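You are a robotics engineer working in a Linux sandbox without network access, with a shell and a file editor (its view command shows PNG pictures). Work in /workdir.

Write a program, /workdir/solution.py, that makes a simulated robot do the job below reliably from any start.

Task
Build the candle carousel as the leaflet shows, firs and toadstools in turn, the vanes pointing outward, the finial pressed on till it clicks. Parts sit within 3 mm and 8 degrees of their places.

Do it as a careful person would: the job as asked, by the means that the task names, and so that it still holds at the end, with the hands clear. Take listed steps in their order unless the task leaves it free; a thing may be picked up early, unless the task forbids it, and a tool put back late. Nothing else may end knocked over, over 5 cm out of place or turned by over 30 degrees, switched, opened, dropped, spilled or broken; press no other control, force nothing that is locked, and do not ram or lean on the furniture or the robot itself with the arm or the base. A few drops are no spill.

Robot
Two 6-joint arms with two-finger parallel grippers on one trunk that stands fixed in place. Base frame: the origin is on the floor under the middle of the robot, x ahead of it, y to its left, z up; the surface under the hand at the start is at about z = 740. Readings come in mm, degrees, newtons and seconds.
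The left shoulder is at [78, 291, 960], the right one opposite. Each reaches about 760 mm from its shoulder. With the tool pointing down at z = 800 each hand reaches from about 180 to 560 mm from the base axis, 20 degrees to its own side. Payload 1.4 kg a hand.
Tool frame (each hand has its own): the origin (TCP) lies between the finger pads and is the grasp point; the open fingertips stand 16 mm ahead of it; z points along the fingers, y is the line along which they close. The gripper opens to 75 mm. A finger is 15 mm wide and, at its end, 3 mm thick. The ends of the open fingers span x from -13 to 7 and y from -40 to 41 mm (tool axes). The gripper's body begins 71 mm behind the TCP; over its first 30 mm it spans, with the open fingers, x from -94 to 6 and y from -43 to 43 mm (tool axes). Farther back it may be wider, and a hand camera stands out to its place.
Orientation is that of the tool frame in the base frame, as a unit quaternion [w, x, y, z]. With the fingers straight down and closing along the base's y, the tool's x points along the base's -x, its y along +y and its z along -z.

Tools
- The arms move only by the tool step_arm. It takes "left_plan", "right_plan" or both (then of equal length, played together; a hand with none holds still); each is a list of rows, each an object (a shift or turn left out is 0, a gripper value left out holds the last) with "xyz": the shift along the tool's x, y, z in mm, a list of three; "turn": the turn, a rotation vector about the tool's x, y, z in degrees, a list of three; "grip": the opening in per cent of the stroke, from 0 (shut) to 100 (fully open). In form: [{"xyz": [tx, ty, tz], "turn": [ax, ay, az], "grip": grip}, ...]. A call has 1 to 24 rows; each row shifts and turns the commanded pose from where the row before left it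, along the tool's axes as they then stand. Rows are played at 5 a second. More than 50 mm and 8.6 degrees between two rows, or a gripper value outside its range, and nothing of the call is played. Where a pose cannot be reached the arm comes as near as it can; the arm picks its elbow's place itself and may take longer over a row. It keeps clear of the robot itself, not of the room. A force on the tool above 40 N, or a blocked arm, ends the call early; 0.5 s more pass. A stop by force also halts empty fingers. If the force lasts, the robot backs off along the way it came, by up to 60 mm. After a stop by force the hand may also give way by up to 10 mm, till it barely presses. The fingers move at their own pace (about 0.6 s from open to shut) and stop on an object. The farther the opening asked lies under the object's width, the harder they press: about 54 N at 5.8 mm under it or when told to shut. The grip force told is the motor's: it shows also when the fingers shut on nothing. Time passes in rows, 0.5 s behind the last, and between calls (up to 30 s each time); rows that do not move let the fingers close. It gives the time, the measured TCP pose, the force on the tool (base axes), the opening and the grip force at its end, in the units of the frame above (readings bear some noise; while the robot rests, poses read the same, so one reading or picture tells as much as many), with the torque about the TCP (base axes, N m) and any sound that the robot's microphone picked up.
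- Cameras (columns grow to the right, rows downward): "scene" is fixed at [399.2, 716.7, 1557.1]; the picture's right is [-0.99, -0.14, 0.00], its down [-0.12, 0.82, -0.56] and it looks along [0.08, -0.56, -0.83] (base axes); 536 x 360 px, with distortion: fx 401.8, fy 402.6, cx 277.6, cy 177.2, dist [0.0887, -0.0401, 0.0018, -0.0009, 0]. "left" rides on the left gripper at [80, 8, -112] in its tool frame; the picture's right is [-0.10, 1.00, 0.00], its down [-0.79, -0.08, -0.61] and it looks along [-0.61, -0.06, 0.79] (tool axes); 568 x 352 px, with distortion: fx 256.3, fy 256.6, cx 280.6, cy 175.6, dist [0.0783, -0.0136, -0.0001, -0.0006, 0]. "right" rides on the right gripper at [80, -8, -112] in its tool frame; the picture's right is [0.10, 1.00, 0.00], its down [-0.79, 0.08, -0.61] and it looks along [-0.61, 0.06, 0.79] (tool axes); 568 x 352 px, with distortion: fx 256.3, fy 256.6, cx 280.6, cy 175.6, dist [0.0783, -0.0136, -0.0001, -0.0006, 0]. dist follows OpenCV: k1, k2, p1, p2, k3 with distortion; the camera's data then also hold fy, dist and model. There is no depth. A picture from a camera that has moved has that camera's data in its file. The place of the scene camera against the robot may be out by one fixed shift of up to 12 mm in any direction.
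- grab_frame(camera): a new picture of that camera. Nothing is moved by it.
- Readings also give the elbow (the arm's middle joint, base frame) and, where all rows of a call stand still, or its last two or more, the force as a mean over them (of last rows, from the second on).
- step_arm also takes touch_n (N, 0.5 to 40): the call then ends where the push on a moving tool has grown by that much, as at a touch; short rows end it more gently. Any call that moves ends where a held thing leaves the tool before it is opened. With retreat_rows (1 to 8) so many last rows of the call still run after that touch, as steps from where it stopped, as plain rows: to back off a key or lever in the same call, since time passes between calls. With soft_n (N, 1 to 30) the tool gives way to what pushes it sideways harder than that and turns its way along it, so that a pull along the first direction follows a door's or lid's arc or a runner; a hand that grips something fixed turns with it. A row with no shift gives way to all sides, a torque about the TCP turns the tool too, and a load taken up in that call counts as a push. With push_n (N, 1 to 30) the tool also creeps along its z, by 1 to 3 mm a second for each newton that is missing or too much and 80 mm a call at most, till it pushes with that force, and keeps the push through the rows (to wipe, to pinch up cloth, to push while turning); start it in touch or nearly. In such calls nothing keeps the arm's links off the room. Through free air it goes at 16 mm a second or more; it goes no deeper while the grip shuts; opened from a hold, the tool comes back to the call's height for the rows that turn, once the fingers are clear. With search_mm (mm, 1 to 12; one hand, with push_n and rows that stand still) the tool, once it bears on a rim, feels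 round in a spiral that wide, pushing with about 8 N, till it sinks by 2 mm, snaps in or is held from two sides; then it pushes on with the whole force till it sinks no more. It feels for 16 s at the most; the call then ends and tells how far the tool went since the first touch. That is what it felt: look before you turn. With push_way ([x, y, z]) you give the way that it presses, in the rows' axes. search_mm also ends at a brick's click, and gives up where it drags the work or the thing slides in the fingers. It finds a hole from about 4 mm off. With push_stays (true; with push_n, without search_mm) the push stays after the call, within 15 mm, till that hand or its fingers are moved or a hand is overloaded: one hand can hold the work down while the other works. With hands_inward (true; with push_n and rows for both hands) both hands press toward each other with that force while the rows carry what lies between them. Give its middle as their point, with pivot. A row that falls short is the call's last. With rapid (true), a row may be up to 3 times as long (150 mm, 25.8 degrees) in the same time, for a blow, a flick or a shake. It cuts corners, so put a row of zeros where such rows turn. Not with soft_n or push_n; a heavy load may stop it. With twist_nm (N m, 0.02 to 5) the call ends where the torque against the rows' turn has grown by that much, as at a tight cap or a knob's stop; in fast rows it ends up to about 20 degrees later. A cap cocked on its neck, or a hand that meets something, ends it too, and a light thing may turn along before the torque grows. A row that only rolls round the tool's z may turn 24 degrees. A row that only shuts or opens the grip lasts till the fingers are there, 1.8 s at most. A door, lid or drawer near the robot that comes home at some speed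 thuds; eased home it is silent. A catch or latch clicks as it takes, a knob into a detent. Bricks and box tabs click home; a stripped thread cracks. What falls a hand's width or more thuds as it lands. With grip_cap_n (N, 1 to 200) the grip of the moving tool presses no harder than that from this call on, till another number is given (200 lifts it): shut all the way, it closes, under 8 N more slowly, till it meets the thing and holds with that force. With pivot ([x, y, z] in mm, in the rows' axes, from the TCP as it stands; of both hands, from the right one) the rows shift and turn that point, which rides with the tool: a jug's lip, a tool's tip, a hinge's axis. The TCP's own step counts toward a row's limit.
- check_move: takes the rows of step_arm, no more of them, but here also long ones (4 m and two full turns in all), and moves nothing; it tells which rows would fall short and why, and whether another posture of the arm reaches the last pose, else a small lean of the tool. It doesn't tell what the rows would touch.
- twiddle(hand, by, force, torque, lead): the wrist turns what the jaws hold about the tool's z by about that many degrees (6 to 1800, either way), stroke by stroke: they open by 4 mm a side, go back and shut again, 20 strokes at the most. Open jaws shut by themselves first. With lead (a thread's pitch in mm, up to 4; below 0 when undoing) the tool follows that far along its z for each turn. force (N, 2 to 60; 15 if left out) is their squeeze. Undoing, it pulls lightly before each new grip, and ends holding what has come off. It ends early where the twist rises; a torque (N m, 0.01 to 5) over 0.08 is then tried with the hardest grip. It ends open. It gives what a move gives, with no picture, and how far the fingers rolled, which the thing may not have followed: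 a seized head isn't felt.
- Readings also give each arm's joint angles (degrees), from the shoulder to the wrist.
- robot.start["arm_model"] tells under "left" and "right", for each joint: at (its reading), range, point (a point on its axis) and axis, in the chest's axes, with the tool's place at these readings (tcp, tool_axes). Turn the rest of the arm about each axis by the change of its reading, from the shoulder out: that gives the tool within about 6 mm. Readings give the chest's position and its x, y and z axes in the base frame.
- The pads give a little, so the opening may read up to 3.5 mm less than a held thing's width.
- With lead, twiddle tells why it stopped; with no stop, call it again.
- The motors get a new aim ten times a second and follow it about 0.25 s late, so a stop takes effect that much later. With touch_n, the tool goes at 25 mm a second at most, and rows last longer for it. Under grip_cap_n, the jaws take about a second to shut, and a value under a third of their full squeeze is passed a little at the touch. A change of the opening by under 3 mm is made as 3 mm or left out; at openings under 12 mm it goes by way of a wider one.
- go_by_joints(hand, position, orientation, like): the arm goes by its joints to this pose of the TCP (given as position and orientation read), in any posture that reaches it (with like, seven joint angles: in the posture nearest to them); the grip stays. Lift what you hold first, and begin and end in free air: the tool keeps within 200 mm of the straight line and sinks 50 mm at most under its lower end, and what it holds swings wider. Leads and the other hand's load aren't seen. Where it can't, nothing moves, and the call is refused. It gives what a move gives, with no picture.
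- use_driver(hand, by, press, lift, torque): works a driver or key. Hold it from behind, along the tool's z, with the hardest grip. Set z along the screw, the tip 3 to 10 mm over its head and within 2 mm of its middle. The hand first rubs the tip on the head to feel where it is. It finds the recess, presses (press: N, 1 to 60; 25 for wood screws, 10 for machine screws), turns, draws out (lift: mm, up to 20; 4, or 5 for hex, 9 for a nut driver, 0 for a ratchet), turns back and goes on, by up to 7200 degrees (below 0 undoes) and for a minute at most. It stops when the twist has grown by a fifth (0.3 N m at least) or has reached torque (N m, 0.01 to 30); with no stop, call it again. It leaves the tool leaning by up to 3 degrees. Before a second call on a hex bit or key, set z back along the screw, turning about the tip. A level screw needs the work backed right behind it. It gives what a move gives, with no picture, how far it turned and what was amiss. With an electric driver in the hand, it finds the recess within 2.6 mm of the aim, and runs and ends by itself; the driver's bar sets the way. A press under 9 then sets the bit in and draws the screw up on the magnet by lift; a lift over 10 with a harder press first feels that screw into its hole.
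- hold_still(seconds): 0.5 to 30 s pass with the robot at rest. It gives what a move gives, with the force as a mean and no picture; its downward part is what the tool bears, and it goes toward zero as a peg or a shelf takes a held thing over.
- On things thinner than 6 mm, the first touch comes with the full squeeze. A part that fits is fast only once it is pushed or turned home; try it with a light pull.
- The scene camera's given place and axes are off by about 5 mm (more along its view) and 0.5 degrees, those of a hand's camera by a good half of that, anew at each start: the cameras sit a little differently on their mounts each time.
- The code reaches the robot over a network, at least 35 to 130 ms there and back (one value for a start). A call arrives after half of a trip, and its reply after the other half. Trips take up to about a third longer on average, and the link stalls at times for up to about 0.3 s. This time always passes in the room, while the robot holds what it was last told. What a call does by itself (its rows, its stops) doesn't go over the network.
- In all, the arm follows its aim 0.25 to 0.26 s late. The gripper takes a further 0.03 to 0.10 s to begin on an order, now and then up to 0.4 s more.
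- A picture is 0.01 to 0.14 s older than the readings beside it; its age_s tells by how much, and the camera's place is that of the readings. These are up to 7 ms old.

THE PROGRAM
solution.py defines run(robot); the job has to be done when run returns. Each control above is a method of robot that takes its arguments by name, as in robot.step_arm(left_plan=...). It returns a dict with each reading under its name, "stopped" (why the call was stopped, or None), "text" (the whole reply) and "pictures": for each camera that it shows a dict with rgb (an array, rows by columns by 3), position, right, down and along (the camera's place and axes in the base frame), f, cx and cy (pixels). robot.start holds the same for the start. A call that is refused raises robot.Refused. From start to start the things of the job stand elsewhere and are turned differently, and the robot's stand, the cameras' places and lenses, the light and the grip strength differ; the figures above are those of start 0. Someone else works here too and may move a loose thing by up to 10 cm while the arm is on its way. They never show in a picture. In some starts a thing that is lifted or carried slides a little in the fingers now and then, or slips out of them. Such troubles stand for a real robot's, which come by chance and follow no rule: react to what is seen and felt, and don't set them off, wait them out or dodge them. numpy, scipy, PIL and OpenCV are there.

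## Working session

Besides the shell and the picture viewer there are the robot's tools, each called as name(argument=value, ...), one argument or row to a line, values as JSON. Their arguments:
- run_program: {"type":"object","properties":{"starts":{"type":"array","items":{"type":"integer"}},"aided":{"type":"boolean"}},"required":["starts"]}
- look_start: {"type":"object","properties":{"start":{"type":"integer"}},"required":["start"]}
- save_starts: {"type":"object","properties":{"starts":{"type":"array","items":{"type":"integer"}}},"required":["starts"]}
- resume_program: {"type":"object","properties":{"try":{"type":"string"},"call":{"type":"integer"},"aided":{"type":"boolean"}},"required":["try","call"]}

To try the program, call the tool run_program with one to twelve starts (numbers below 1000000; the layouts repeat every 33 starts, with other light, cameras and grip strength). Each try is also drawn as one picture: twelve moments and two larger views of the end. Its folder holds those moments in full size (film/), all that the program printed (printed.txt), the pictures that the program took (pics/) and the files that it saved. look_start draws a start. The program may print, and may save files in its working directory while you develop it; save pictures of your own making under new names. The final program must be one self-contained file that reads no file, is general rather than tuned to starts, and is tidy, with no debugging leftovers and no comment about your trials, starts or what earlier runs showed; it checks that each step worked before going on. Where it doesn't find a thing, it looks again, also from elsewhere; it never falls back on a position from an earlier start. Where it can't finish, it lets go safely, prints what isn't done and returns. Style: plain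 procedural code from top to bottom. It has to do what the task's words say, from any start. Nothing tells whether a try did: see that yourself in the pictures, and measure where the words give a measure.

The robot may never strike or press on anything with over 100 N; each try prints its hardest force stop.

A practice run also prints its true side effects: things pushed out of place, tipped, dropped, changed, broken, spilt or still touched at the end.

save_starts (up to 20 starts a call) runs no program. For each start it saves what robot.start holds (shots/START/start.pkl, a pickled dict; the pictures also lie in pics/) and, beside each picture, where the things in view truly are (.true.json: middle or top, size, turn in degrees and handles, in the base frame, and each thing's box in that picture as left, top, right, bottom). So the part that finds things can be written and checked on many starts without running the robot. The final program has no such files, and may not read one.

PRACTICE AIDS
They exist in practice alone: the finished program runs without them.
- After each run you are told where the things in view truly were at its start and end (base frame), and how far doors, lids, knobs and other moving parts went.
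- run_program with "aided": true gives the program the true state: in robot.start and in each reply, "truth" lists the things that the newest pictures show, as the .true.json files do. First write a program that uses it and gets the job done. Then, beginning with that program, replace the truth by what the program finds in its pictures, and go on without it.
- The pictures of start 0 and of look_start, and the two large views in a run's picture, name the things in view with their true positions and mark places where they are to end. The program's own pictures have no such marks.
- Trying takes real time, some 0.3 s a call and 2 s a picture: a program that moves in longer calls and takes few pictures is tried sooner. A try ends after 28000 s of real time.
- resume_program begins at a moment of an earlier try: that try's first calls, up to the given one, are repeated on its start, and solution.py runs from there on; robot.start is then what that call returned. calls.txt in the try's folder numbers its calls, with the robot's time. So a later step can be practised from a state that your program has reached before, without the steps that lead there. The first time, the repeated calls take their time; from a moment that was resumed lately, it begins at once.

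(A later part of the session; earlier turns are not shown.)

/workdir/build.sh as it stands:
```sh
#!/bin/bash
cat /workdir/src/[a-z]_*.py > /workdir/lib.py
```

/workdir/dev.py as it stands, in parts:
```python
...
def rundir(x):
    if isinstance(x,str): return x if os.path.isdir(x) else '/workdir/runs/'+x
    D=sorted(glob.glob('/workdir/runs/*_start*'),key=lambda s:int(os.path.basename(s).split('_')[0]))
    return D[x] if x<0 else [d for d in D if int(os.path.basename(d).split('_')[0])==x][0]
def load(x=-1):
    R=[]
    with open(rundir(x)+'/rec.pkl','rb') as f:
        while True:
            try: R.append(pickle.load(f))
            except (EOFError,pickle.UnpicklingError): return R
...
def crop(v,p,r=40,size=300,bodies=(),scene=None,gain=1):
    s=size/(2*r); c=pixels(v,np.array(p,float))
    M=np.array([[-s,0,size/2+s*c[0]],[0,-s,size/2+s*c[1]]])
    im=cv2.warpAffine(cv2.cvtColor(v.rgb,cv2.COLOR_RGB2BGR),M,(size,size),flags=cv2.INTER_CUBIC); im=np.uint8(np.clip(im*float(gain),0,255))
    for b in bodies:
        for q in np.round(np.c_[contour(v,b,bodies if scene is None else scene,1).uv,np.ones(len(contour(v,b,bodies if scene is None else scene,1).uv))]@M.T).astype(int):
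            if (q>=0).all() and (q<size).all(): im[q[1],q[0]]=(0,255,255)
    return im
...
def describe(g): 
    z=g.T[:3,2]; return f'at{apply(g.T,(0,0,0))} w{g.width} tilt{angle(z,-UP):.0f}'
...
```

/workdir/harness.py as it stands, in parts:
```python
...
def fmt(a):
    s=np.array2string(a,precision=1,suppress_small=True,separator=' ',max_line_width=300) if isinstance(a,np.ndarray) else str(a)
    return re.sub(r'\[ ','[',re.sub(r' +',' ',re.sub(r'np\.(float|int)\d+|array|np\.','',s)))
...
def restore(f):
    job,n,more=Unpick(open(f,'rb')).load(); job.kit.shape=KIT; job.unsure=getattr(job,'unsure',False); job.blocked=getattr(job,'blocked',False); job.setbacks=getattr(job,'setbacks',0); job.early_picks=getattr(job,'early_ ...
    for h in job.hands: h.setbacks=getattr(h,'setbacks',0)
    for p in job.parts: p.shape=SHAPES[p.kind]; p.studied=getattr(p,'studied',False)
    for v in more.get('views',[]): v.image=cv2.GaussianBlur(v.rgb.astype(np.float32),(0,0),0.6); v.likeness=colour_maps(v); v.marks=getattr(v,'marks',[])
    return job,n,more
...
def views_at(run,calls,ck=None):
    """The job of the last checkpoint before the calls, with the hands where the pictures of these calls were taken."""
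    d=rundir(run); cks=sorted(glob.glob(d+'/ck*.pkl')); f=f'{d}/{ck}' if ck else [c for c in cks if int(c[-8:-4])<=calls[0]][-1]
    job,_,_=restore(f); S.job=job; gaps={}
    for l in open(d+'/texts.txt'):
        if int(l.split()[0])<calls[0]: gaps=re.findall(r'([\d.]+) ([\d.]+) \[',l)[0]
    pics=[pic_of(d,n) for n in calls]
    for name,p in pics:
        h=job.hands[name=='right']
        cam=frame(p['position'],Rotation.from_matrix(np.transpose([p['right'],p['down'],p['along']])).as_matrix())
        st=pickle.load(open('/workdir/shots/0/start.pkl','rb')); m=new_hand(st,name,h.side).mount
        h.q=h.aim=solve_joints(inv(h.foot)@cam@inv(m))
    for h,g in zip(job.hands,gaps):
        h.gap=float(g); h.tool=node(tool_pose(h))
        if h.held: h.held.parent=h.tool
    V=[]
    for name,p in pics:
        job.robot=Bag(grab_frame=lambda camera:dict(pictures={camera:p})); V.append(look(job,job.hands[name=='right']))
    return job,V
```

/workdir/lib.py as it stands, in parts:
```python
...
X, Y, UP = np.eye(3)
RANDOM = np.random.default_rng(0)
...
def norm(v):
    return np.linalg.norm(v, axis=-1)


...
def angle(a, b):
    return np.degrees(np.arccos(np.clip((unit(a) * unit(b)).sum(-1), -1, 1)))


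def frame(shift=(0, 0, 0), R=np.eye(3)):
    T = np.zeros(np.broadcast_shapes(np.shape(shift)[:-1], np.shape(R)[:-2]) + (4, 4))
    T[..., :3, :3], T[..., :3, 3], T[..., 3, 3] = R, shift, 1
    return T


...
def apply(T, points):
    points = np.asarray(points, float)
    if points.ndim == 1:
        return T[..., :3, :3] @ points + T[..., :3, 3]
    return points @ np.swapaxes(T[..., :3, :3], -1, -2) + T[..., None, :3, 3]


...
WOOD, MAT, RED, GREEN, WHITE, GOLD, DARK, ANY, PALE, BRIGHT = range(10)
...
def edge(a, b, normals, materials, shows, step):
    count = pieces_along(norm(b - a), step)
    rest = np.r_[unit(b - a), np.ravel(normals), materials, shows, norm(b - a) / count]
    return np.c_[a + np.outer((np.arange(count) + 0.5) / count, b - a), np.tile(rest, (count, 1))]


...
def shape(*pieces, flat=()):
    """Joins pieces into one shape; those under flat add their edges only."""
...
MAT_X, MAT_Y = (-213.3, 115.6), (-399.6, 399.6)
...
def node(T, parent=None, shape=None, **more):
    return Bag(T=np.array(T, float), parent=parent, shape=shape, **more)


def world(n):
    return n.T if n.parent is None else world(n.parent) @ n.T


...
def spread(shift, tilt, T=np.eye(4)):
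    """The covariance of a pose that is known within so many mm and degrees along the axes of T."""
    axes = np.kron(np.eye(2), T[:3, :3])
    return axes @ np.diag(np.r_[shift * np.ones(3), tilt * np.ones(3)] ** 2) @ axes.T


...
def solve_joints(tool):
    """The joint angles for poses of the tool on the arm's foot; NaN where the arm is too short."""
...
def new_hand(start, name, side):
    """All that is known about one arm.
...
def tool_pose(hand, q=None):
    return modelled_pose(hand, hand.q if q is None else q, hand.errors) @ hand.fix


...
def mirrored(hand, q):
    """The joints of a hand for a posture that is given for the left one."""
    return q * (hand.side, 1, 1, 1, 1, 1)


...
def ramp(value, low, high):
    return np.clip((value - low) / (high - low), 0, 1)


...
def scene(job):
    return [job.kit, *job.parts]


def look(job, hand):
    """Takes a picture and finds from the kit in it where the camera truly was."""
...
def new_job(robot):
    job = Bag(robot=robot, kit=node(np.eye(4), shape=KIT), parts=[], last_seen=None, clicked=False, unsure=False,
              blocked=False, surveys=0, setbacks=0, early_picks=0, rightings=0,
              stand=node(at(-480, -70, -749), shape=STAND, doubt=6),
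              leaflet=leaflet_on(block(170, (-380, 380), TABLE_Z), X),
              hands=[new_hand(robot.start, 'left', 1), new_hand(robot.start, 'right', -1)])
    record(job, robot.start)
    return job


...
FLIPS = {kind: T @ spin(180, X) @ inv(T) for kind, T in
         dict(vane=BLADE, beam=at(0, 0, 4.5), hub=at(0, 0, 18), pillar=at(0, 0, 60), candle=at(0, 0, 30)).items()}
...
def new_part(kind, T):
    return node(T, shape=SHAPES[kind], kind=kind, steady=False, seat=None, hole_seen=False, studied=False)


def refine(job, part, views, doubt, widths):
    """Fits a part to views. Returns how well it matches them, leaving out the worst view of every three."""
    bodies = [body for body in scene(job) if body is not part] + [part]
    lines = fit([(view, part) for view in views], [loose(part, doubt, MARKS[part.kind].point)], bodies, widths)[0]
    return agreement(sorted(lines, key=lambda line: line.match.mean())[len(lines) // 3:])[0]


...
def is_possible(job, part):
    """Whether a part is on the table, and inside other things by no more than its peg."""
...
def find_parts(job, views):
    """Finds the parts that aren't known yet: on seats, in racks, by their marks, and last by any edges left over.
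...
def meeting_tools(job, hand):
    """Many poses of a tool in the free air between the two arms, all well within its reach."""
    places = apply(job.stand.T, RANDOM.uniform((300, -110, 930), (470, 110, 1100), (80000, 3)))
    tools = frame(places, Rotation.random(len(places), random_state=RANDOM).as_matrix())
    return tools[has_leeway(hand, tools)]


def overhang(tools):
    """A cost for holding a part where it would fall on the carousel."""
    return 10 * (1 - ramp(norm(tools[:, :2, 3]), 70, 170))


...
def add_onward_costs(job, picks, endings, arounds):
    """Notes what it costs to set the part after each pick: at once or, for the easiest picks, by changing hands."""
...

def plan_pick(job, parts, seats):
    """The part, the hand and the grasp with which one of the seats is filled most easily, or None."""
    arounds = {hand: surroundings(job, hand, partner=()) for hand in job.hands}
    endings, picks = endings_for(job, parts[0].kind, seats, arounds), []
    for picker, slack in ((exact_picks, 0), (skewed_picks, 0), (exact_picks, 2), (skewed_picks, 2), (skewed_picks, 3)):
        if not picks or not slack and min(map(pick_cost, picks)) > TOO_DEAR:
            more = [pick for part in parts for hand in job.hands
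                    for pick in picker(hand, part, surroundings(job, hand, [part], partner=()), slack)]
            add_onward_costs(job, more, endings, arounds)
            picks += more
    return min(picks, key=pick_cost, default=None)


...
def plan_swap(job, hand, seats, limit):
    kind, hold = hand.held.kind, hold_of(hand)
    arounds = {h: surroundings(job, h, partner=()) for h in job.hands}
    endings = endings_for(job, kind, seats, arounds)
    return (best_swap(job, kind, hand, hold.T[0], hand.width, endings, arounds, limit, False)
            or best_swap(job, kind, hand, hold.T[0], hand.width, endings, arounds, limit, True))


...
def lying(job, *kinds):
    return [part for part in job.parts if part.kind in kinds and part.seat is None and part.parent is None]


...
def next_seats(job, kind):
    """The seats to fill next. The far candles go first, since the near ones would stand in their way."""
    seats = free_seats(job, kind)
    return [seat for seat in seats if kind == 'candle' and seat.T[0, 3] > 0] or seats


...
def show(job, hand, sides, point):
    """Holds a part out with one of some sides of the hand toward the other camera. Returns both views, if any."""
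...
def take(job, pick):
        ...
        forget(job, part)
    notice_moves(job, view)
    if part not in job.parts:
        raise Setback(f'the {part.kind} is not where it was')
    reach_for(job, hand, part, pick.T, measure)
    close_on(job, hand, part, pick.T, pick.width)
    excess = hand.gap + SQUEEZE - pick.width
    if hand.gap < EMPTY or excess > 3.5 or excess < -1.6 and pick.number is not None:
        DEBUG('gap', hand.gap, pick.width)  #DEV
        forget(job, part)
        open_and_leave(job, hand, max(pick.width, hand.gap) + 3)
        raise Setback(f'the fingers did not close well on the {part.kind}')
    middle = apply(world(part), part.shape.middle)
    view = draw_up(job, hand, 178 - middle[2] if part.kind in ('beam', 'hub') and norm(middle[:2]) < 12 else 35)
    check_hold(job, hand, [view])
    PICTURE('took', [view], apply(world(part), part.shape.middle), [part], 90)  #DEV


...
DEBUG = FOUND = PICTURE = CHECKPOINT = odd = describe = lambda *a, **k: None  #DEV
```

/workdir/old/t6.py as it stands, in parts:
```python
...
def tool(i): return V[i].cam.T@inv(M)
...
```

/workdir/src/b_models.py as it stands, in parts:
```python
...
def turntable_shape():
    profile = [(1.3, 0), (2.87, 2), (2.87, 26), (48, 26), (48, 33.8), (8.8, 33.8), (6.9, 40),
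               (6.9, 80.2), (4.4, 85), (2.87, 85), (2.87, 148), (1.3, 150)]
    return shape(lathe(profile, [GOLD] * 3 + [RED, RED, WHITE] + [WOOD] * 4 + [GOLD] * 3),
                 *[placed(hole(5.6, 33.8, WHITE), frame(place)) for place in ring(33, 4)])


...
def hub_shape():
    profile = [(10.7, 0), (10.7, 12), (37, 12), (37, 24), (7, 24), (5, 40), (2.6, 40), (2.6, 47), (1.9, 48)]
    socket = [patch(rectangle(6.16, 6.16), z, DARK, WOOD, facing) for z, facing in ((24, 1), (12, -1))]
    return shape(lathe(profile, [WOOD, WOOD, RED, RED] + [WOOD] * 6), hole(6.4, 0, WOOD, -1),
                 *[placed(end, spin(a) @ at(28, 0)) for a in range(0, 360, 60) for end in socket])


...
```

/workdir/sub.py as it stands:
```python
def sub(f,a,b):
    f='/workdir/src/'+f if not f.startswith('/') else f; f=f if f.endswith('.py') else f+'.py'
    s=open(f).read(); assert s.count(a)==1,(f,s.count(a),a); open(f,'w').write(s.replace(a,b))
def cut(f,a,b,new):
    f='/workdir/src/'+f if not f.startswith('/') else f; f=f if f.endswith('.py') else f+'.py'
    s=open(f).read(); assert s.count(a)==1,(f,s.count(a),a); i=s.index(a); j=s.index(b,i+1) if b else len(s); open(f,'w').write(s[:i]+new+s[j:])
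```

```bash
cd /workdir; export OMP_NUM_THREADS=1 OPENBLAS_NUM_THREADS=1; python3 - <<'E'
s=open('harness.py').read()
a=s.index("    for name,p in pics:\n        h=job.hands[name=='right']")
s=s[:a]+'''    st=pickle.load(open('/workdir/shots/0/start.pkl','rb')); V=[]
    for h,g in zip(job.hands,gaps): h.gap=float(g)
    def put(name,p):
        h=job.hands[name=='right']
        cam=frame(p['position'],Rotation.from_matrix(np.transpose([p['right'],p['down'],p['along']])).as_matrix())
        h.q=h.aim=solve_joints(inv(h.foot)@cam@inv(new_hand(st,name,h.side).mount)); h.tool=node(tool_pose(h))
        if h.held: h.held.parent=h.tool
    for name,p in pics[::-1]: put(name,p)
    for name,p in pics:
        put(name,p)
        job.robot=Bag(grab_frame=lambda camera:dict(pictures={camera:p})); V.append(look(job,job.hands[name=='right']))
    return job,V
'''
open('harness.py','w').write(s)
E
cat > t.py <<'E'
from harness import *
ims=[]
for calls,ck in (([626,628,630,632],'ck0623.pkl'),([721,723,725,727],'ck0717.pkl'),([761,763,765,767],'ck0757.pkl')):
    job,V=views_at('040_start363',calls,ck)
    print([v.found for v in V],[p.kind for p in job.parts if p.kind=='hub'])
    for rep in range(3):
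        job.parts=[p for p in job.parts if p.kind!='hub']
        t=time.time(); d=find_parts(job,V); h=lying(job,'hub')
        print([(round(p.match,2),apply(p.T,(0,0,18)).round(),angle(p.T[:3,2],UP).round()) for p in h+d],round(time.time()-t,1))
    if h: ims+=[crop(v,apply(h[0].T,(0,0,18)),50,280,h,scene(job)) for v in V]
show(ims,4,1)
pick=plan_pick(job,h,next_seats(job,'hub')); print(pick.hand.name,pick.effort,pick.onward,describe(pick))
E
timeout 550 python3 t.py
```

```text
[np.True_, np.True_, np.True_, np.True_] []
[(np.float64(0.56), array([-98., -19.,  35.]), np.float64(59.0))] 4.1
[(np.float64(0.48), array([-98., -18.,  36.]), np.float64(59.0))] 3.9
[(np.float64(0.5), array([-98., -19.,  35.]), np.float64(59.0))] 4.0
[np.True_, np.True_, np.True_, np.True_] []
[(np.float64(0.64), array([-98., -19.,  34.]), np.float64(59.0))] 0.7
[(np.float64(0.64), array([-98., -19.,  34.]), np.float64(59.0))] 0.6
[(np.float64(0.64), array([-98., -19.,  34.]), np.float64(59.0))] 0.6
[np.True_, np.True_, np.True_, np.True_] []
[(np.float64(0.65), array([-97., -20.,  34.]), np.float64(59.0)), (np.float64(0.54), array([-97., -20.,  34.]), np.float64(60.0))] 1.1
[(np.float64(0.65), array([-97., -20.,  34.]), np.float64(59.0))] 0.6
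[(np.float64(0.65), array([-97., -20.,  34.]), np.float64(59.0))] 0.6
left 1.4780424370597054 2.85962221170448 at[ 1.2  -6.79 39.79] w11.8 tilt50
```

View /workdir/v/a.png

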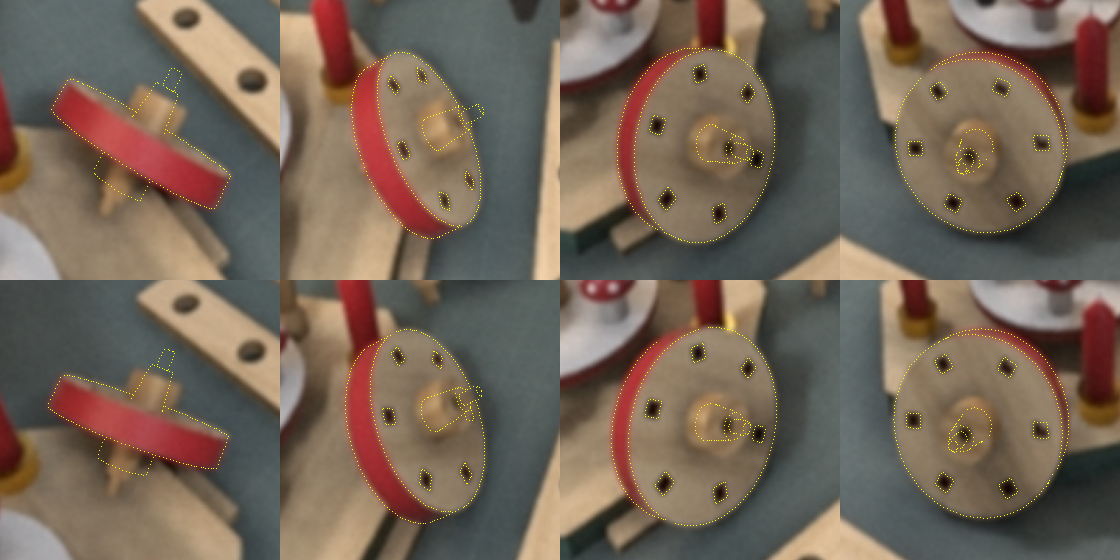

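```bash
cd /workdir; export OMP_NUM_THREADS=1 OPENBLAS_NUM_THREADS=1; cat > t.py <<'E'
from harness import *
ims=[]
for calls,ck in (([626,628,630,632],'ck0623.pkl'),([721,723,725,727],'ck0717.pkl'),([761,763,765,767],'ck0757.pkl')):
    job,V=views_at('040_start363',calls,ck)
    find_parts(job,V); h=lying(job,'hub')
    if not h: continue
    h=h[0]; job.parts.remove(h)
    for T in (h.T,h.T@FLIPS['hub']):
        p=new_part('hub',T); m=refine(job,p,V,spread(4,8),(4,2.5,1.5))
        lines=fit([(v,p) for v in V],[],scene(job)+[p],(1.5,))[0]
        print(round(m,3),is_possible(job,p),angle(p.T[:3,2],UP).round(),[(l.match.mean().round(2),len(l.match)) for l in lines])
    ims+=[crop(v,apply(p.T,(0,0,18)),50,280,[p],scene(job)+[p]) for v in V]
show(ims,4,1)
E
timeout 550 python3 t.py
```

```text
0.64 True 59.0 [(np.float64(0.46), 124), (np.float64(0.63), 206), (np.float64(0.66), 244), (np.float64(0.62), 233)]
0.555 True 121.0 [(np.float64(0.66), 120), (np.float64(0.53), 214), (np.float64(0.54), 254), (np.float64(0.47), 243)]
0.641 True 59.0 [(np.float64(0.45), 117), (np.float64(0.62), 227), (np.float64(0.68), 240), (np.float64(0.64), 242)]
0.552 True 121.0 [(np.float64(0.68), 113), (np.float64(0.5), 234), (np.float64(0.54), 250), (np.float64(0.48), 253)]
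```

View /workdir/v/a.png

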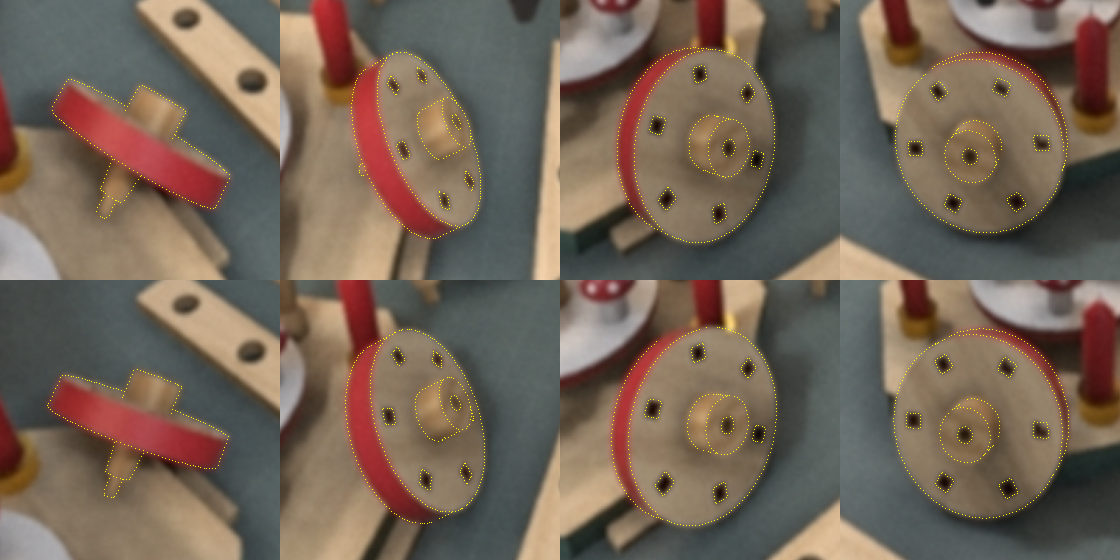

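```bash
cd /workdir; export OMP_NUM_THREADS=1 OPENBLAS_NUM_THREADS=1; python3 - <<'E'
from sub import *
sub('b_models','[WOOD, WOOD, RED, RED] + [WOOD] * 6','[WOOD] * 3 + [RED] + [WOOD] * 6')
sub('b_models','[GOLD] * 3 + [RED, RED, WHITE]','[GOLD] * 3 + [ANY, RED, WHITE]')
E
./build.sh; cat > t.py <<'E'
from harness import *
ims=[]
for calls,ck in (([626,628,630,632],'ck0623.pkl'),([721,723,725,727],'ck0717.pkl'),([761,763,765,767],'ck0757.pkl')):
    job,V=views_at('040_start363',calls,ck)
    for rep in range(3):
        job.parts=[p for p in job.parts if p.kind!='hub']
        t=time.time(); d=find_parts(job,V); h=lying(job,'hub')
        print([(round(p.match,2),apply(p.T,(0,0,18)).round(),angle(p.T[:3,2],UP).round()) for p in h+d],round(time.time()-t,1))
    if not h: continue
    p=new_part('hub',h[0].T@FLIPS['hub']); job.parts.remove(h[0]); print('flipped',refine(job,p,V,spread(4,8),(4,2.5,1.5))); job.parts.append(h[0])
for _ in range(2):
    t=time.time(); pick=plan_pick(job,h,next_seats(job,'hub')); print(pick.hand.name,pick.effort,pick.onward,describe(pick),time.time()-t)
E
timeout 550 python3 t.py
```

```text
[(np.float64(0.61), array([-98., -19.,  35.]), np.float64(120.0))] 0.4
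[(np.float64(0.61), array([-98., -18.,  36.]), np.float64(121.0))] 0.4
[] 3.8
[(np.float64(0.7), array([-98., -19.,  35.]), np.float64(121.0))] 0.7
[(np.float64(0.7), array([-98., -19.,  35.]), np.float64(121.0))] 0.6
[(np.float64(0.7), array([-98., -19.,  35.]), np.float64(121.0))] 0.6
flipped 0.6419597716202139
[(np.float64(0.71), array([-97., -20.,  34.]), np.float64(121.0))] 0.7
[(np.float64(0.71), array([-97., -20.,  34.]), np.float64(121.0))] 0.6
[(np.float64(0.71), array([-97., -20.,  34.]), np.float64(121.0))] 0.6
flipped 0.6481228395146577
right 4.0448329594262935 24.410031783829147 at[ 3.31  3.94 -2.13] w21.4 tilt140 5.135411024093628
right 4.0448329594262935 24.410031783829147 at[ 3.31  3.94 -2.13] w21.4 tilt140 5.001652479171753
```

```bash
cd /workdir; export OMP_NUM_THREADS=1 OPENBLAS_NUM_THREADS=1; d=runs/040_start358; awk '$1>=995 && $1<=1030' $d/log.txt | cut -c1-220; awk '$1>=1012 && $1<=1022' $d/texts.txt | cut -c1-260; awk '$1>=1014 && $1<=1021' $d/calls.txt | cut -c1-200; ls $d | grep -E "ck10|sb10|dbg10"; ls $d/film
```

```text
 999 before vane 0.74 172 True [-0.5 0.2 -0.5 0.7 -0.8 -0.2]
 1008 reached vane 0.7 [-0.6 -0.5 -1.6]
 1011 hold vane [(0.76)] 167 1.0 0 [0. 0.1 -0.3 -0.4 0.3 -0.6]
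 1011 -- 1665s cpu328 393MB 17 seated
 1012 hold vane [(0.75)] 167 1.0 0 [0. 0. -0.2 0. -0. -0.1]
 1016 hold vane [(0.69), (0.7)] 373 1.0 0 [0.2 -0.2 -0.9 0.2 -0.1 0.2]
 1016 find_held [(0.66), (0.6), (0.61), (0.6)] 0.7 0 [0.1 -0.1 -0.1 -0. -0.1 0. ]
 1016 hold vane [(0.69), (0.69)] 373 1.0 0 [-0.1 0. -0. 0. 0.1 -0. ]
 1016 deliver vane right inf None (41, 'at[31.39 7.13 23.5 ] w2.0 tilt65')
 1019 STOP right stopped in row 12 (right hand): the held thing left the tool; the commanded pose is now the measured one ['heard: thud', 'stopped in row 12 (right hand): the held thing left the tool; the commanded pose 
 1020 text ['heard: thud, thud']
 1020 SETBACK the right hand did not get to its goal 
 1020 -- 1681s cpu330 393MB 17 seated
 1021 -- 1683s cpu331 393MB 17 seated
1013 step_arm ('right_plan', 13) 2029.9 65.4 1.0 [-0.2, -0.2, -0.3] [0.9, 0.6, 0.0] []
1014 step_arm ('left_plan', 17) 2034.0 65.4 1.0 [0.1, 1.4, -0.9] [1.6, 0.1, -0.3] []
1017 step_arm ('left_plan', 17) 2040.3 65.4 1.0 [1.7, -0.2, 0.1] [1.1, 0.0, 0.1] []
1018 step_arm ('left_plan', 1) 2041.5 16.1 1.0 [0.2, -0.9, 0.9] [1.7, 0.1, 0.1] []
1019 step_arm ('right_plan', 22) 2044.4 16.1 0.0 [-0.1, -0.5, 0.1] [-0.2, 0.1, 1.6] ['heard: thud', 'stopped in row 12 (right hand): the held thing left the tool; the commanded pose is now the measured one']
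1020 go_by_joints 2045.2 16.1 0.0 [0.3, 0.5, -0.1] [-0.2, -0.2, -1.3] ['heard: thud, thud']
1021 step_arm ('right_plan', 20) 2049.9 16.1 0.0 [-0.1, 0.4, 0.1] [0.4, 0.3, 0.1] []
1022 step_arm ('left_plan', 16) 2053.9 16.1 0.0 [-5.7, 2.1, -2.8] [0.5, 0.2, -0.9] []
1014 2034.0 s step_arm
1015 2034.2 s grab_frame
1016 2034.4 s grab_frame
1017 2040.3 s step_arm
1018 2041.5 s step_arm
1019 2044.4 s step_arm
1020 2045.2 s go_by_joints
1021 2049.9 s step_arm
ck1011.pkl
ck1020.pkl
ck1021.pkl
ck1031.pkl
ck1032.pkl
ck1050.pkl
ck1059.pkl
ck1074.pkl
dbg1011_took.png
dbg1016_study.png
dbg1031_review.png
dbg1032_lost.png
dbg1050_review.png
dbg1074_took.png
dbg1080_study.png
sb1020.pkl
sb1032.pkl
00_0s.png
01_74s.png
02_221s.png
03_563s.png
04_975s.png
05_1341s.png
06_1836s.png
07_2514s.png
08_3269s.png
09_4036s.png
10_4715s.png
11_5328s.png
```

```bash
cd /workdir; export OMP_NUM_THREADS=1 OPENBLAS_NUM_THREADS=1; cat > t.py <<'E'
from harness import *
d=rundir('040_start358')
for f in ('ck1011.pkl','sb1020.pkl'):
    job,n,m=restore(d+'/'+f); h=job.hands[1]
    print(f,tool_pose(h)[:3,3],tool_pose(h)[:3,2],h.q, 'base frame',apply(inv(job.stand.T),tool_pose(h)[:3,3]), h.held and apply(world(h.held),h.held.shape.middle))
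print('stand',job.stand.T)
print('rest',[tool_pose(h,mirrored(h,REST))[:3,3] for h in job.hands])
for h in job.hands: print(np.percentile(h.meetings[:,:3,3],[0,10,50,90,100],axis=0))
E
python3 t.py
```

```text
ck1011.pkl [-169.09 -307.75   60.52] [ 0.2   0.73 -0.66] [-16.33  32.72  33.81  22.48  50.86  23.22] base frame [ 366.49 -241.03  809.94] [-183.21 -278.02   44.96]
sb1020.pkl [-186.77  -52.92  266.57] [ 0.36  0.92 -0.19] [ 34.11  -6.2   46.67 -29.13  35.46   5.49] base frame [ 351.35   13.2  1013.87] [-178.71  -31.76  239.4 ]
stand [[   1.     -0.      0.   -538.11]
 [   0.      1.      0.    -66.36]
 [   0.      0.      1.   -747.3 ]
 [   0.      0.      0.      1.  ]]
rest [array([-258.65,  265.87,  307.96]), array([-261.23, -398.34,  307.36])]
[[-237.01 -177.06  180.92]
 [-219.33 -155.49  196.55]
 [-150.96  -68.76  263.68]
 [ -84.55   19.86  334.08]
 [ -66.44   43.22  350.84]]
[[-237.1  -177.25  180.87]
 [-218.83 -153.07  195.83]
 [-152.29  -65.02  262.09]
 [ -83.54   19.9   332.1 ]
 [ -66.46   43.13  350.84]]
```

View /workdir/runs/040_start358/film/07_2514s.png

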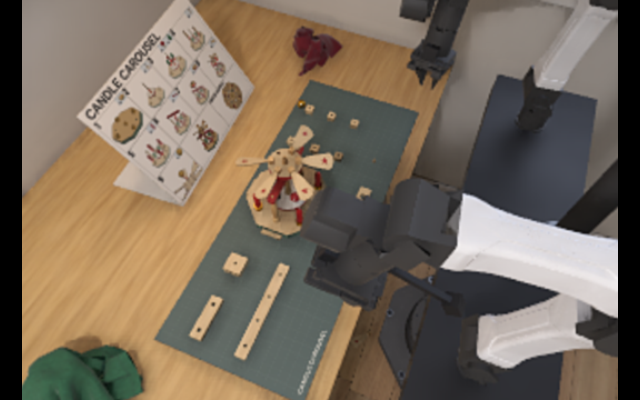

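```bash
cd /workdir; export OMP_NUM_THREADS=1 OPENBLAS_NUM_THREADS=1; cat > t.py <<'E'
from harness import *
n=0
for d in sorted(glob.glob('runs/0[23]*_start*')+glob.glob('runs/04*_start*')):
    if not os.path.exists(d+'/log.txt'): continue
    n+=1
    L=[l for l in open(d+'/log.txt') if not l.startswith('.')]
    for i,l in enumerate(L):
        if 'left the tool' in l:
            k=int(l.split()[0]); sb=[f for f in sorted(glob.glob(d+'/sb*.pkl')) if k<=int(f[-8:-4])<k+4]
            try:
                job,_,_=restore(sb[0]); h=job.hands['right' in l.split()[2]]
                pos=tool_pose(h)[:3,3].round(); kind=h.held and h.held.kind; w=h.width
            except Exception as e: pos=kind=w=None
            print(d[5:],k,kind,w and round(w,1),pos,L[i+1].strip()[:60] if 'SETBACK' in L[i+1] else L[i+2].strip()[:60], '| built' if any('FINAL' in x for x in open(d+'/log.txt')) else '| NOT')
print(n)
E
python3 t.py 2>&1 | cut -c1-170
```

```text
Traceback (most recent call last):
  File "/workdir/t.py", line 14, in <module>
    print(d[5:],k,kind,w and round(w,1),pos,L[i+1].strip()[:60] if 'SETBACK' in L[i+1] else L[i+2].strip()[:60], '| built' if any('FINAL' in x for x in open(d+'/log.txt')
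                                                                                            ~^^^^^
IndexError: list index out of range
```

```bash
cd /workdir; export OMP_NUM_THREADS=1 OPENBLAS_NUM_THREADS=1; sed -i "s/L\[i+1\].strip()\[:60\] if 'SETBACK' in L\[i+1\] else L\[i+2\].strip()\[:60\]/next((x.strip()[:60] for x in L[i:i+4] if 'SETBACK' in x),'')/" t.py; python3 t.py 2>&1 | cut -c1-170
```

```text
025_start91 975 None None None  | NOT
026_start124 758 vane 13.4 [-114. -173.  264.] 759 SETBACK the right hand did not get to its goal | NOT
026_start130 1039 None None None 1043 SETBACK the hub is not in the left hand | NOT
029_start140 1076 None 11.6 [-171.  -90.  376.] 1077 SETBACK the left hand did not get to its goal | NOT
030_start168 725 None 11.8 [-168. -171.   69.] 728 SETBACK the hub is not in the left hand | NOT
034_start199 1353 finial 24 [  5. -98. 225.] 1354 SETBACK the right hand did not get to its goal | NOT
034_start204 846 vane 36.0 [ -59. -338.  110.] 847 SETBACK the right hand did not get to its goal | built
035_start215 1107 None 27.1 [  82. -195.   39.] 1110 SETBACK the vane is not in the right hand | built
036_start217 634 vane 36.0 [  38. -187.  117.] 635 SETBACK the right hand did not get to its goal | built
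037_start233 589 beam 18.1 [-46. 320.  95.] 590 SETBACK the left hand did not get to its goal | built
040_start358 1019 vane 2.0 [-187.  -53.  267.] 1020 SETBACK the right hand did not get to its goal | NOT
040_start363 612 hub 11.8 [ -3.   2. 212.] 613 SETBACK the hub was stopped over its place | NOT
97
```

```bash
cd /workdir; export OMP_NUM_THREADS=1 OPENBLAS_NUM_THREADS=1; python3 - <<'E'
from harness import *
job,n,m=restore(rundir('040_start358')+'/ck1011.pkl')
for q in ([8,-18,12,75,0,0],[8,5,0,70,0,0],[8,10,5,65,0,0],[8,8,10,55,0,0],[10,5,12,55,0,0]):
    print(q,[tool_pose(h,mirrored(h,np.array(q,float)))[:3,3].round() for h in job.hands])
for r in glob.glob('runs/03[5-9]*')+glob.glob('runs/040*'):
    c=sorted(glob.glob(r+'/ck*.pkl'))
    if c: print(restore(c[len(c)//2])[0].stand.T[:2,3].round(), end=' ')
E
grep -n "REST\|at_rest\|overhang" src/*.py | cut -c1-170; grep -c " turn " runs/04*/log.txt runs/039*/log.txt
```

```text
[8, -18, 12, 75, 0, 0] [array([-259.,  266.,  308.]), array([-258., -398.,  305.])]
[8, 5, 0, 70, 0, 0] [array([-169.,  279.,  270.]), array([-168., -410.,  267.])]
[8, 10, 5, 65, 0, 0] [array([-165.,  279.,  222.]), array([-163., -411.,  220.])]
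[8, 8, 10, 55, 0, 0] [array([-145.,  282.,  212.]), array([-143., -414.,  209.])]
[10, 5, 12, 55, 0, 0] [array([-156.,  292.,  218.]), array([-154., -423.,  215.])]
[-588.  -16.] [-539.   32.] [-538. -169.] [-539.  -12.] [-539.   34.] [-437. -115.] [-439.  -68.] [-539.  -67.] [-537.  -66.] [-488.  -67.] [-537.  -68.] [-488.  -65.] [-438.  -65.] [-538. -166.] [-439. -120.] [-488. -119.] [-487. -164.] [-589.  -67.] [-488.  -67.] [-438.  -67.] [-488.  -65.] [-538. -116.] [-488. -113.] [-387. -165.] [-489.  -13.] [-539.  -16.] [-539.  -66.] [-437.  -65.] [-538.  -69.] [-538.  -68.] [-488.  -65.] [-437.  -65.] [-537. -167.] [-438.  -66.] [-588.  -17.] src/e_move.py:182:    tucked = [q + share * (np.r_[q[0], REST[1:]] - q) for share in (0.4, 1)]
src/e_move.py:212:    ways += [[start, a, REST * (hand.side * share, 1, 1, 1, 1, 1), b, goal] for _, a, b, _ in ways for share in (-3, 1)]
src/e_move.py:240:REST = np.array([8.0, -18, 12, 75, 0, 0])
src/e_move.py:272:def at_rest(hand):
src/e_move.py:273:    return norm(hand.aim - mirrored(hand, REST)) < 1
src/e_move.py:278:    if not at_rest(hand):
src/e_move.py:279:        travel(job, hand, mirrored(hand, REST))
src/e_move.py:286:        if not at_rest(hand):
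src/e_move.py:288:            visit(job, hand, [mirrored(hand, REST), *waysides(hand, hand.q)[:0:-1]])
src/h_plan.py:173:def overhang(tools):
src/h_plan.py:186:    best = np.argsort(strain(giver, q[0]) + strain(taker, q[1]) + overhang(tools[0]))[:16]
src/h_plan.py:190:    costs += overhang(tools[0, best])
src/i_track.py:282:    costs += 2 * (strain(hand, q) + overhang(hand.meetings))
src/k_run.py:137:                if not at_rest(hand):
src/k_run.py:167:        follow(job, hand, [mirrored(hand, REST)])
runs/040_start353/log.txt:2
runs/040_start358/log.txt:2
runs/040_start363/log.txt:0
runs/040_start368/log.txt:2
runs/040_start373/log.txt:2
runs/040_start378/log.txt:0
runs/040_start383/log.txt:0
runs/039_start301/log.txt:0
runs/039_start306/log.txt:0
runs/039_start311/log.txt:0
runs/039_start333/log.txt:2
runs/039_start338/log.txt:0
runs/039_start343/log.txt:1
runs/039_start348/log.txt:4
```

```bash
cd /workdir; export OMP_NUM_THREADS=1 OPENBLAS_NUM_THREADS=1; cp lib.py old/lib_before_edge.py; python3 - <<'E'
from sub import *
sub('h_plan','''    places = apply(job.stand.T, RANDOM.uniform((300, -110, 930), (470, 110, 1100), (80000, 3)))
''','''    places = apply(job.stand.T, RANDOM.uniform((300, -110, 930), (520, 110, 1100), (110000, 3)))
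    places = places[(places[:, 0] > MAT_X[0] - 20) & (places[:, 0] < 85)]
''')
sub('h_plan','''    """A cost for holding a part where it would fall on the carousel."""
    return 10 * (1 - ramp(norm(tools[:, :2, 3]), 70, 170))
''','''    """A cost for holding a part where it would fall on the carousel, or might bounce off the table's near edge."""
    x, _, z = tools[:, :3, 3].T
    return 10 * ramp(-norm(tools[:, :2, 3]), -170, -70) + 12 * ramp(MAT_X[0] + 0.4 * z - x, 0, 100)
''')
sub('h_plan','''def plan_pick(job, parts, seats):''','''def fumble_cost(job, pick):
    """A cost for shutting the fingers where they have closed badly before."""
    place = apply(world(pick.part), pick.T[:3, 3])
    return sum(8 * np.exp(-(norm(place - fumble) / 14) ** 2) for fumble in job.fumbles)


def plan_pick(job, parts, seats):''')
sub('h_plan','''            add_onward_costs(job, more, endings, arounds)
''','''            for pick in more:
                pick.effort += fumble_cost(job, pick)
            add_onward_costs(job, more, endings, arounds)
''')
sub('j_steps','''        DEBUG('gap', hand.gap, pick.width)  #DEV
''','''        DEBUG('gap', hand.gap, pick.width)  #DEV
        job.fumbles.append(tool_pose(hand)[:3, 3])
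''')
sub('f_look','surveys=0, setbacks=0, early_picks=0, rightings=0,','surveys=0, setbacks=0, early_picks=0, rightings=0, fumbles=[],')
s=open('harness.py').read()
s=s.replace("job.rightings=getattr(job,'rightings',0)","job.rightings=getattr(job,'rightings',0); job.fumbles=getattr(job,'fumbles',[])")
open('harness.py','w').write(s)
E
./build.sh; cat > t.py <<'E'
from harness import *
import importlib.util
spec=importlib.util.spec_from_file_location('oldlib','old/lib_before_edge.py'); old=importlib.util.module_from_spec(spec); spec.loader.exec_module(old)
rows=[]
for d in sorted(glob.glob('runs/039*')+glob.glob('runs/040*')+glob.glob('runs/037*')):
    L=[l for l in open(d+'/log.txt') if ' deliver ' in l and "'at[" in l]
    cks=sorted(glob.glob(d+'/ck*.pkl'))
    for l in L[::max(1,len(L)//2)][:2]:
        k=int(l.split()[0]); f=[c for c in cks if int(c[-8:-4])<=k][-1]
        job,_,_=restore(f); h=[h for h in job.hands if h.held]
        if not h: continue
        h=h[0]; out=[]
        for m in (old,lib):
            for g in job.hands: g.meetings=m.meeting_tools(job,g)
            t=time.time(); s=m.plan_swap(job,h,next_seats(job,h.held.kind),174)
            out.append((len(h.meetings),s and round(s.cost),s and fmt(s.tool[:3,3].round()),round(time.time()-t,1)))
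        print(d[5:],k,h.held.kind,job.stand.T[0,3].round(),*out,flush=True)
E
timeout 570 python3 t.py
```

```text
037_start225 935 vane -439.0 (6901, 33, '[-36. -168. 316.]', 1.1) (9377, 33, '[-9. -172. 337.]', 1.0)
037_start225 993 vane -439.0 (6937, 38, '[-102. -155. 186.]', 1.2) (9385, 38, '[48. -168. 325.]', 1.2)
037_start226 576 beam -536.0 (6742, 34, '[-216. 38. 199.]', 0.7) (9171, 34, '[-106. -151. 251.]', 0.7)
037_start226 818 vane -537.0 (7020, 36, '[-183. 24. 207.]', 2.4) (9319, 36, '[-85. -160. 288.]', 2.4)
037_start228 614 beam -487.0 (6770, 40, '[-182. -171. 213.]', 1.2) (9311, 41, '[-120. -123. 189.]', 1.6)
037_start228 902 vane -488.0 (6874, 37, '[-144. -148. 232.]', 1.2) (9337, 38, '[-88. -208. 184.]', 1.2)
037_start230 641 beam -587.0 (6854, 41, '[-261. -49. 214.]', 1.2) (7232, 43, '[-131. -112. 218.]', 1.8)
037_start230 1053 vane -587.0 (6746, 44, '[-277. -22. 313.]', 0.6) (7063, 48, '[-101. -86. 277.]', 0.8)
037_start232 571 beam -538.0 (6899, 34, '[-172. 60. 208.]', 0.7) (9033, 35, '[-135. -116. 192.]', 0.8)
037_start232 1076 vane -540.0 (6829, 41, '[-129. -107. 278.]', 1.4) (8993, 41, '[-135. -100. 186.]', 1.6)
037_start233 913 vane -387.0 (6916, 32, '[-45. -198. 279.]', 0.9) (7435, 32, '[-22. -187. 298.]', 0.9)
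037_start233 1099 finial -388.0 (6940, 81, '[-57. -174. 337.]', 39.1) (7410, 81, '[5. -210. 340.]', 39.1)
037_start247 582 beam -537.0 (6911, 35, '[-176. -50. 187.]', 0.9) (9350, 35, '[-90. 143. 240.]', 1.0)
037_start247 1001 vane -538.0 (6782, 45, '[-169. 120. 322.]', 0.9) (9034, 45, '[-129. 115. 209.]', 1.0)
039_start301 301 fir -538.0 (6992, 47, '[-157. -67. 255.]', 2.5) (9323, 48, '[-79. -123. 193.]', 3.1)
039_start301 974 vane -538.0 (6819, 37, '[-223. -45. 190.]', 1.9) (9178, 37, '[-130. -111. 204.]', 1.9)
039_start306 888 vane -487.0 (7007, 36, '[-173. -127. 231.]', 2.2) (9426, 37, '[-49. -182. 336.]', 2.5)
039_start306 1057 vane -489.0 (6975, 47, '[-117. -220. 308.]', 1.6) (9551, 47, '[-133. -173. 204.]', 1.8)
039_start311 311 fir -488.0 (7050, 46, '[-170. -145. 185.]', 2.8) (9610, 46, '[31. -174. 211.]', 2.8)
039_start311 1115 vane -488.0 (6958, 67, '[-121. -119. 182.]', 0.9) (9381, 67, '[-86. -144. 194.]', 0.9)
039_start333 829 vane -486.0 (6731, 36, '[-71. -168. 348.]', 2.4) (9210, 36, '[-12. -253. 308.]', 2.4)
039_start333 1323 vane -486.0 (6913, 42, '[-156. -158. 343.]', 0.8) (9292, 42, '[-67. -185. 311.]', 0.8)
039_start338 866 vane -536.0 (6810, 37, '[-205. -115. 336.]', 1.8) (9324, 37, '[-111. -254. 181.]', 2.0)
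039_start338 974 vane -538.0 (6944, 38, '[-111. -200. 208.]', 1.1) (9181, 38, '[-43. -203. 195.]', 1.1)
039_start343 757 vane -438.0 (6854, 37, '[-129. -159. 301.]', 3.6) (9377, 37, '[-78. -157. 305.]', 3.6)
039_start343 1088 vane -437.0 (6867, 58, '[-13. -167. 267.]', 0.9) (9514, 58, '[44. -162. 336.]', 0.9)
039_start348 858 beam -538.0 (6861, 39, '[-236. -73. 202.]', 1.1) (9210, 42, '[-66. -176. 304.]', 2.0)
039_start348 1196 vane -540.0 (6953, 36, '[-237. 39. 240.]', 1.2) (9099, 38, '[-99. -149. 301.]', 1.5)
040_start353 570 beam -538.0 (7018, 42, '[-216. 4. 185.]', 1.1) (9128, 41, '[-127. -116. 195.]', 1.1)
040_start353 884 vane -538.0 (6983, 37, '[-173. -24. 274.]', 1.1) (9381, 38, '[-98. -128. 269.]', 1.4)
040_start358 598 beam -537.0 (6767, 34, '[-199. -16. 229.]', 0.7) (9240, 34, '[-116. -149. 188.]', 0.7)
040_start358 941 vane -537.0 (7070, 43, '[-152. -84. 351.]', 0.8) (9324, 43, '[-92. -153. 256.]', 0.8)
040_start368 675 beam -587.0 (6981, 41, '[-268. -73. 277.]', 0.9) (7125, 44, '[-141. -110. 185.]', 1.8)
040_start368 1184 vane -588.0 (6984, 62, '[-257. -48. 329.]', 3.3) (7023, 64, '[-128. -111. 187.]', 4.7)
040_start373 780 vane -537.0 (6991, 39, '[-135. -218. 324.]', 1.1) (9244, 39, '[-50. -182. 317.]', 1.1)
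040_start373 985 vane -538.0 (7003, 40, '[-152. -148. 348.]', 0.7) (9128, 40, '[-39. -209. 350.]', 0.8)
040_start378 779 vane -438.0 (6842, 33, '[-123. -148. 184.]', 2.9) (9215, 33, '[-110. -140. 243.]', 2.9)
040_start378 983 vane -438.0 (6913, 34, '[-118. -163. 265.]', 1.1) (9416, 34, '[-112. -152. 216.]', 1.1)
040_start383 232 fir -488.0 (6908, 47, '[-162. -82. 214.]', 3.2) (9422, 48, '[-6. -162. 261.]', 3.8)
040_start383 865 vane -489.0 (6760, 35, '[-177. -122. 204.]', 0.8) (9350, 37, '[-145. -88. 188.]', 0.8)
```

```bash
cd /workdir; cat solution.py; cat sm.sh
```

```text
import sys; sys.path.insert(0,'/workdir')
import harness
def run(robot): harness.main(robot)
#!/bin/bash
# ./sm.sh RUN : one summary per start of a batch
for d in /workdir/runs/$1_start*; do echo "== $(basename $d) $(grep -- ' -- ' $d/log.txt | tail -1) $(grep END $d/log.txt)"; grep -E "SETBACK|CRASH|Error|STOP| turn |survey" $d/log.txt | cut -c1-${W:-130} | head -${N:-14}; done
```

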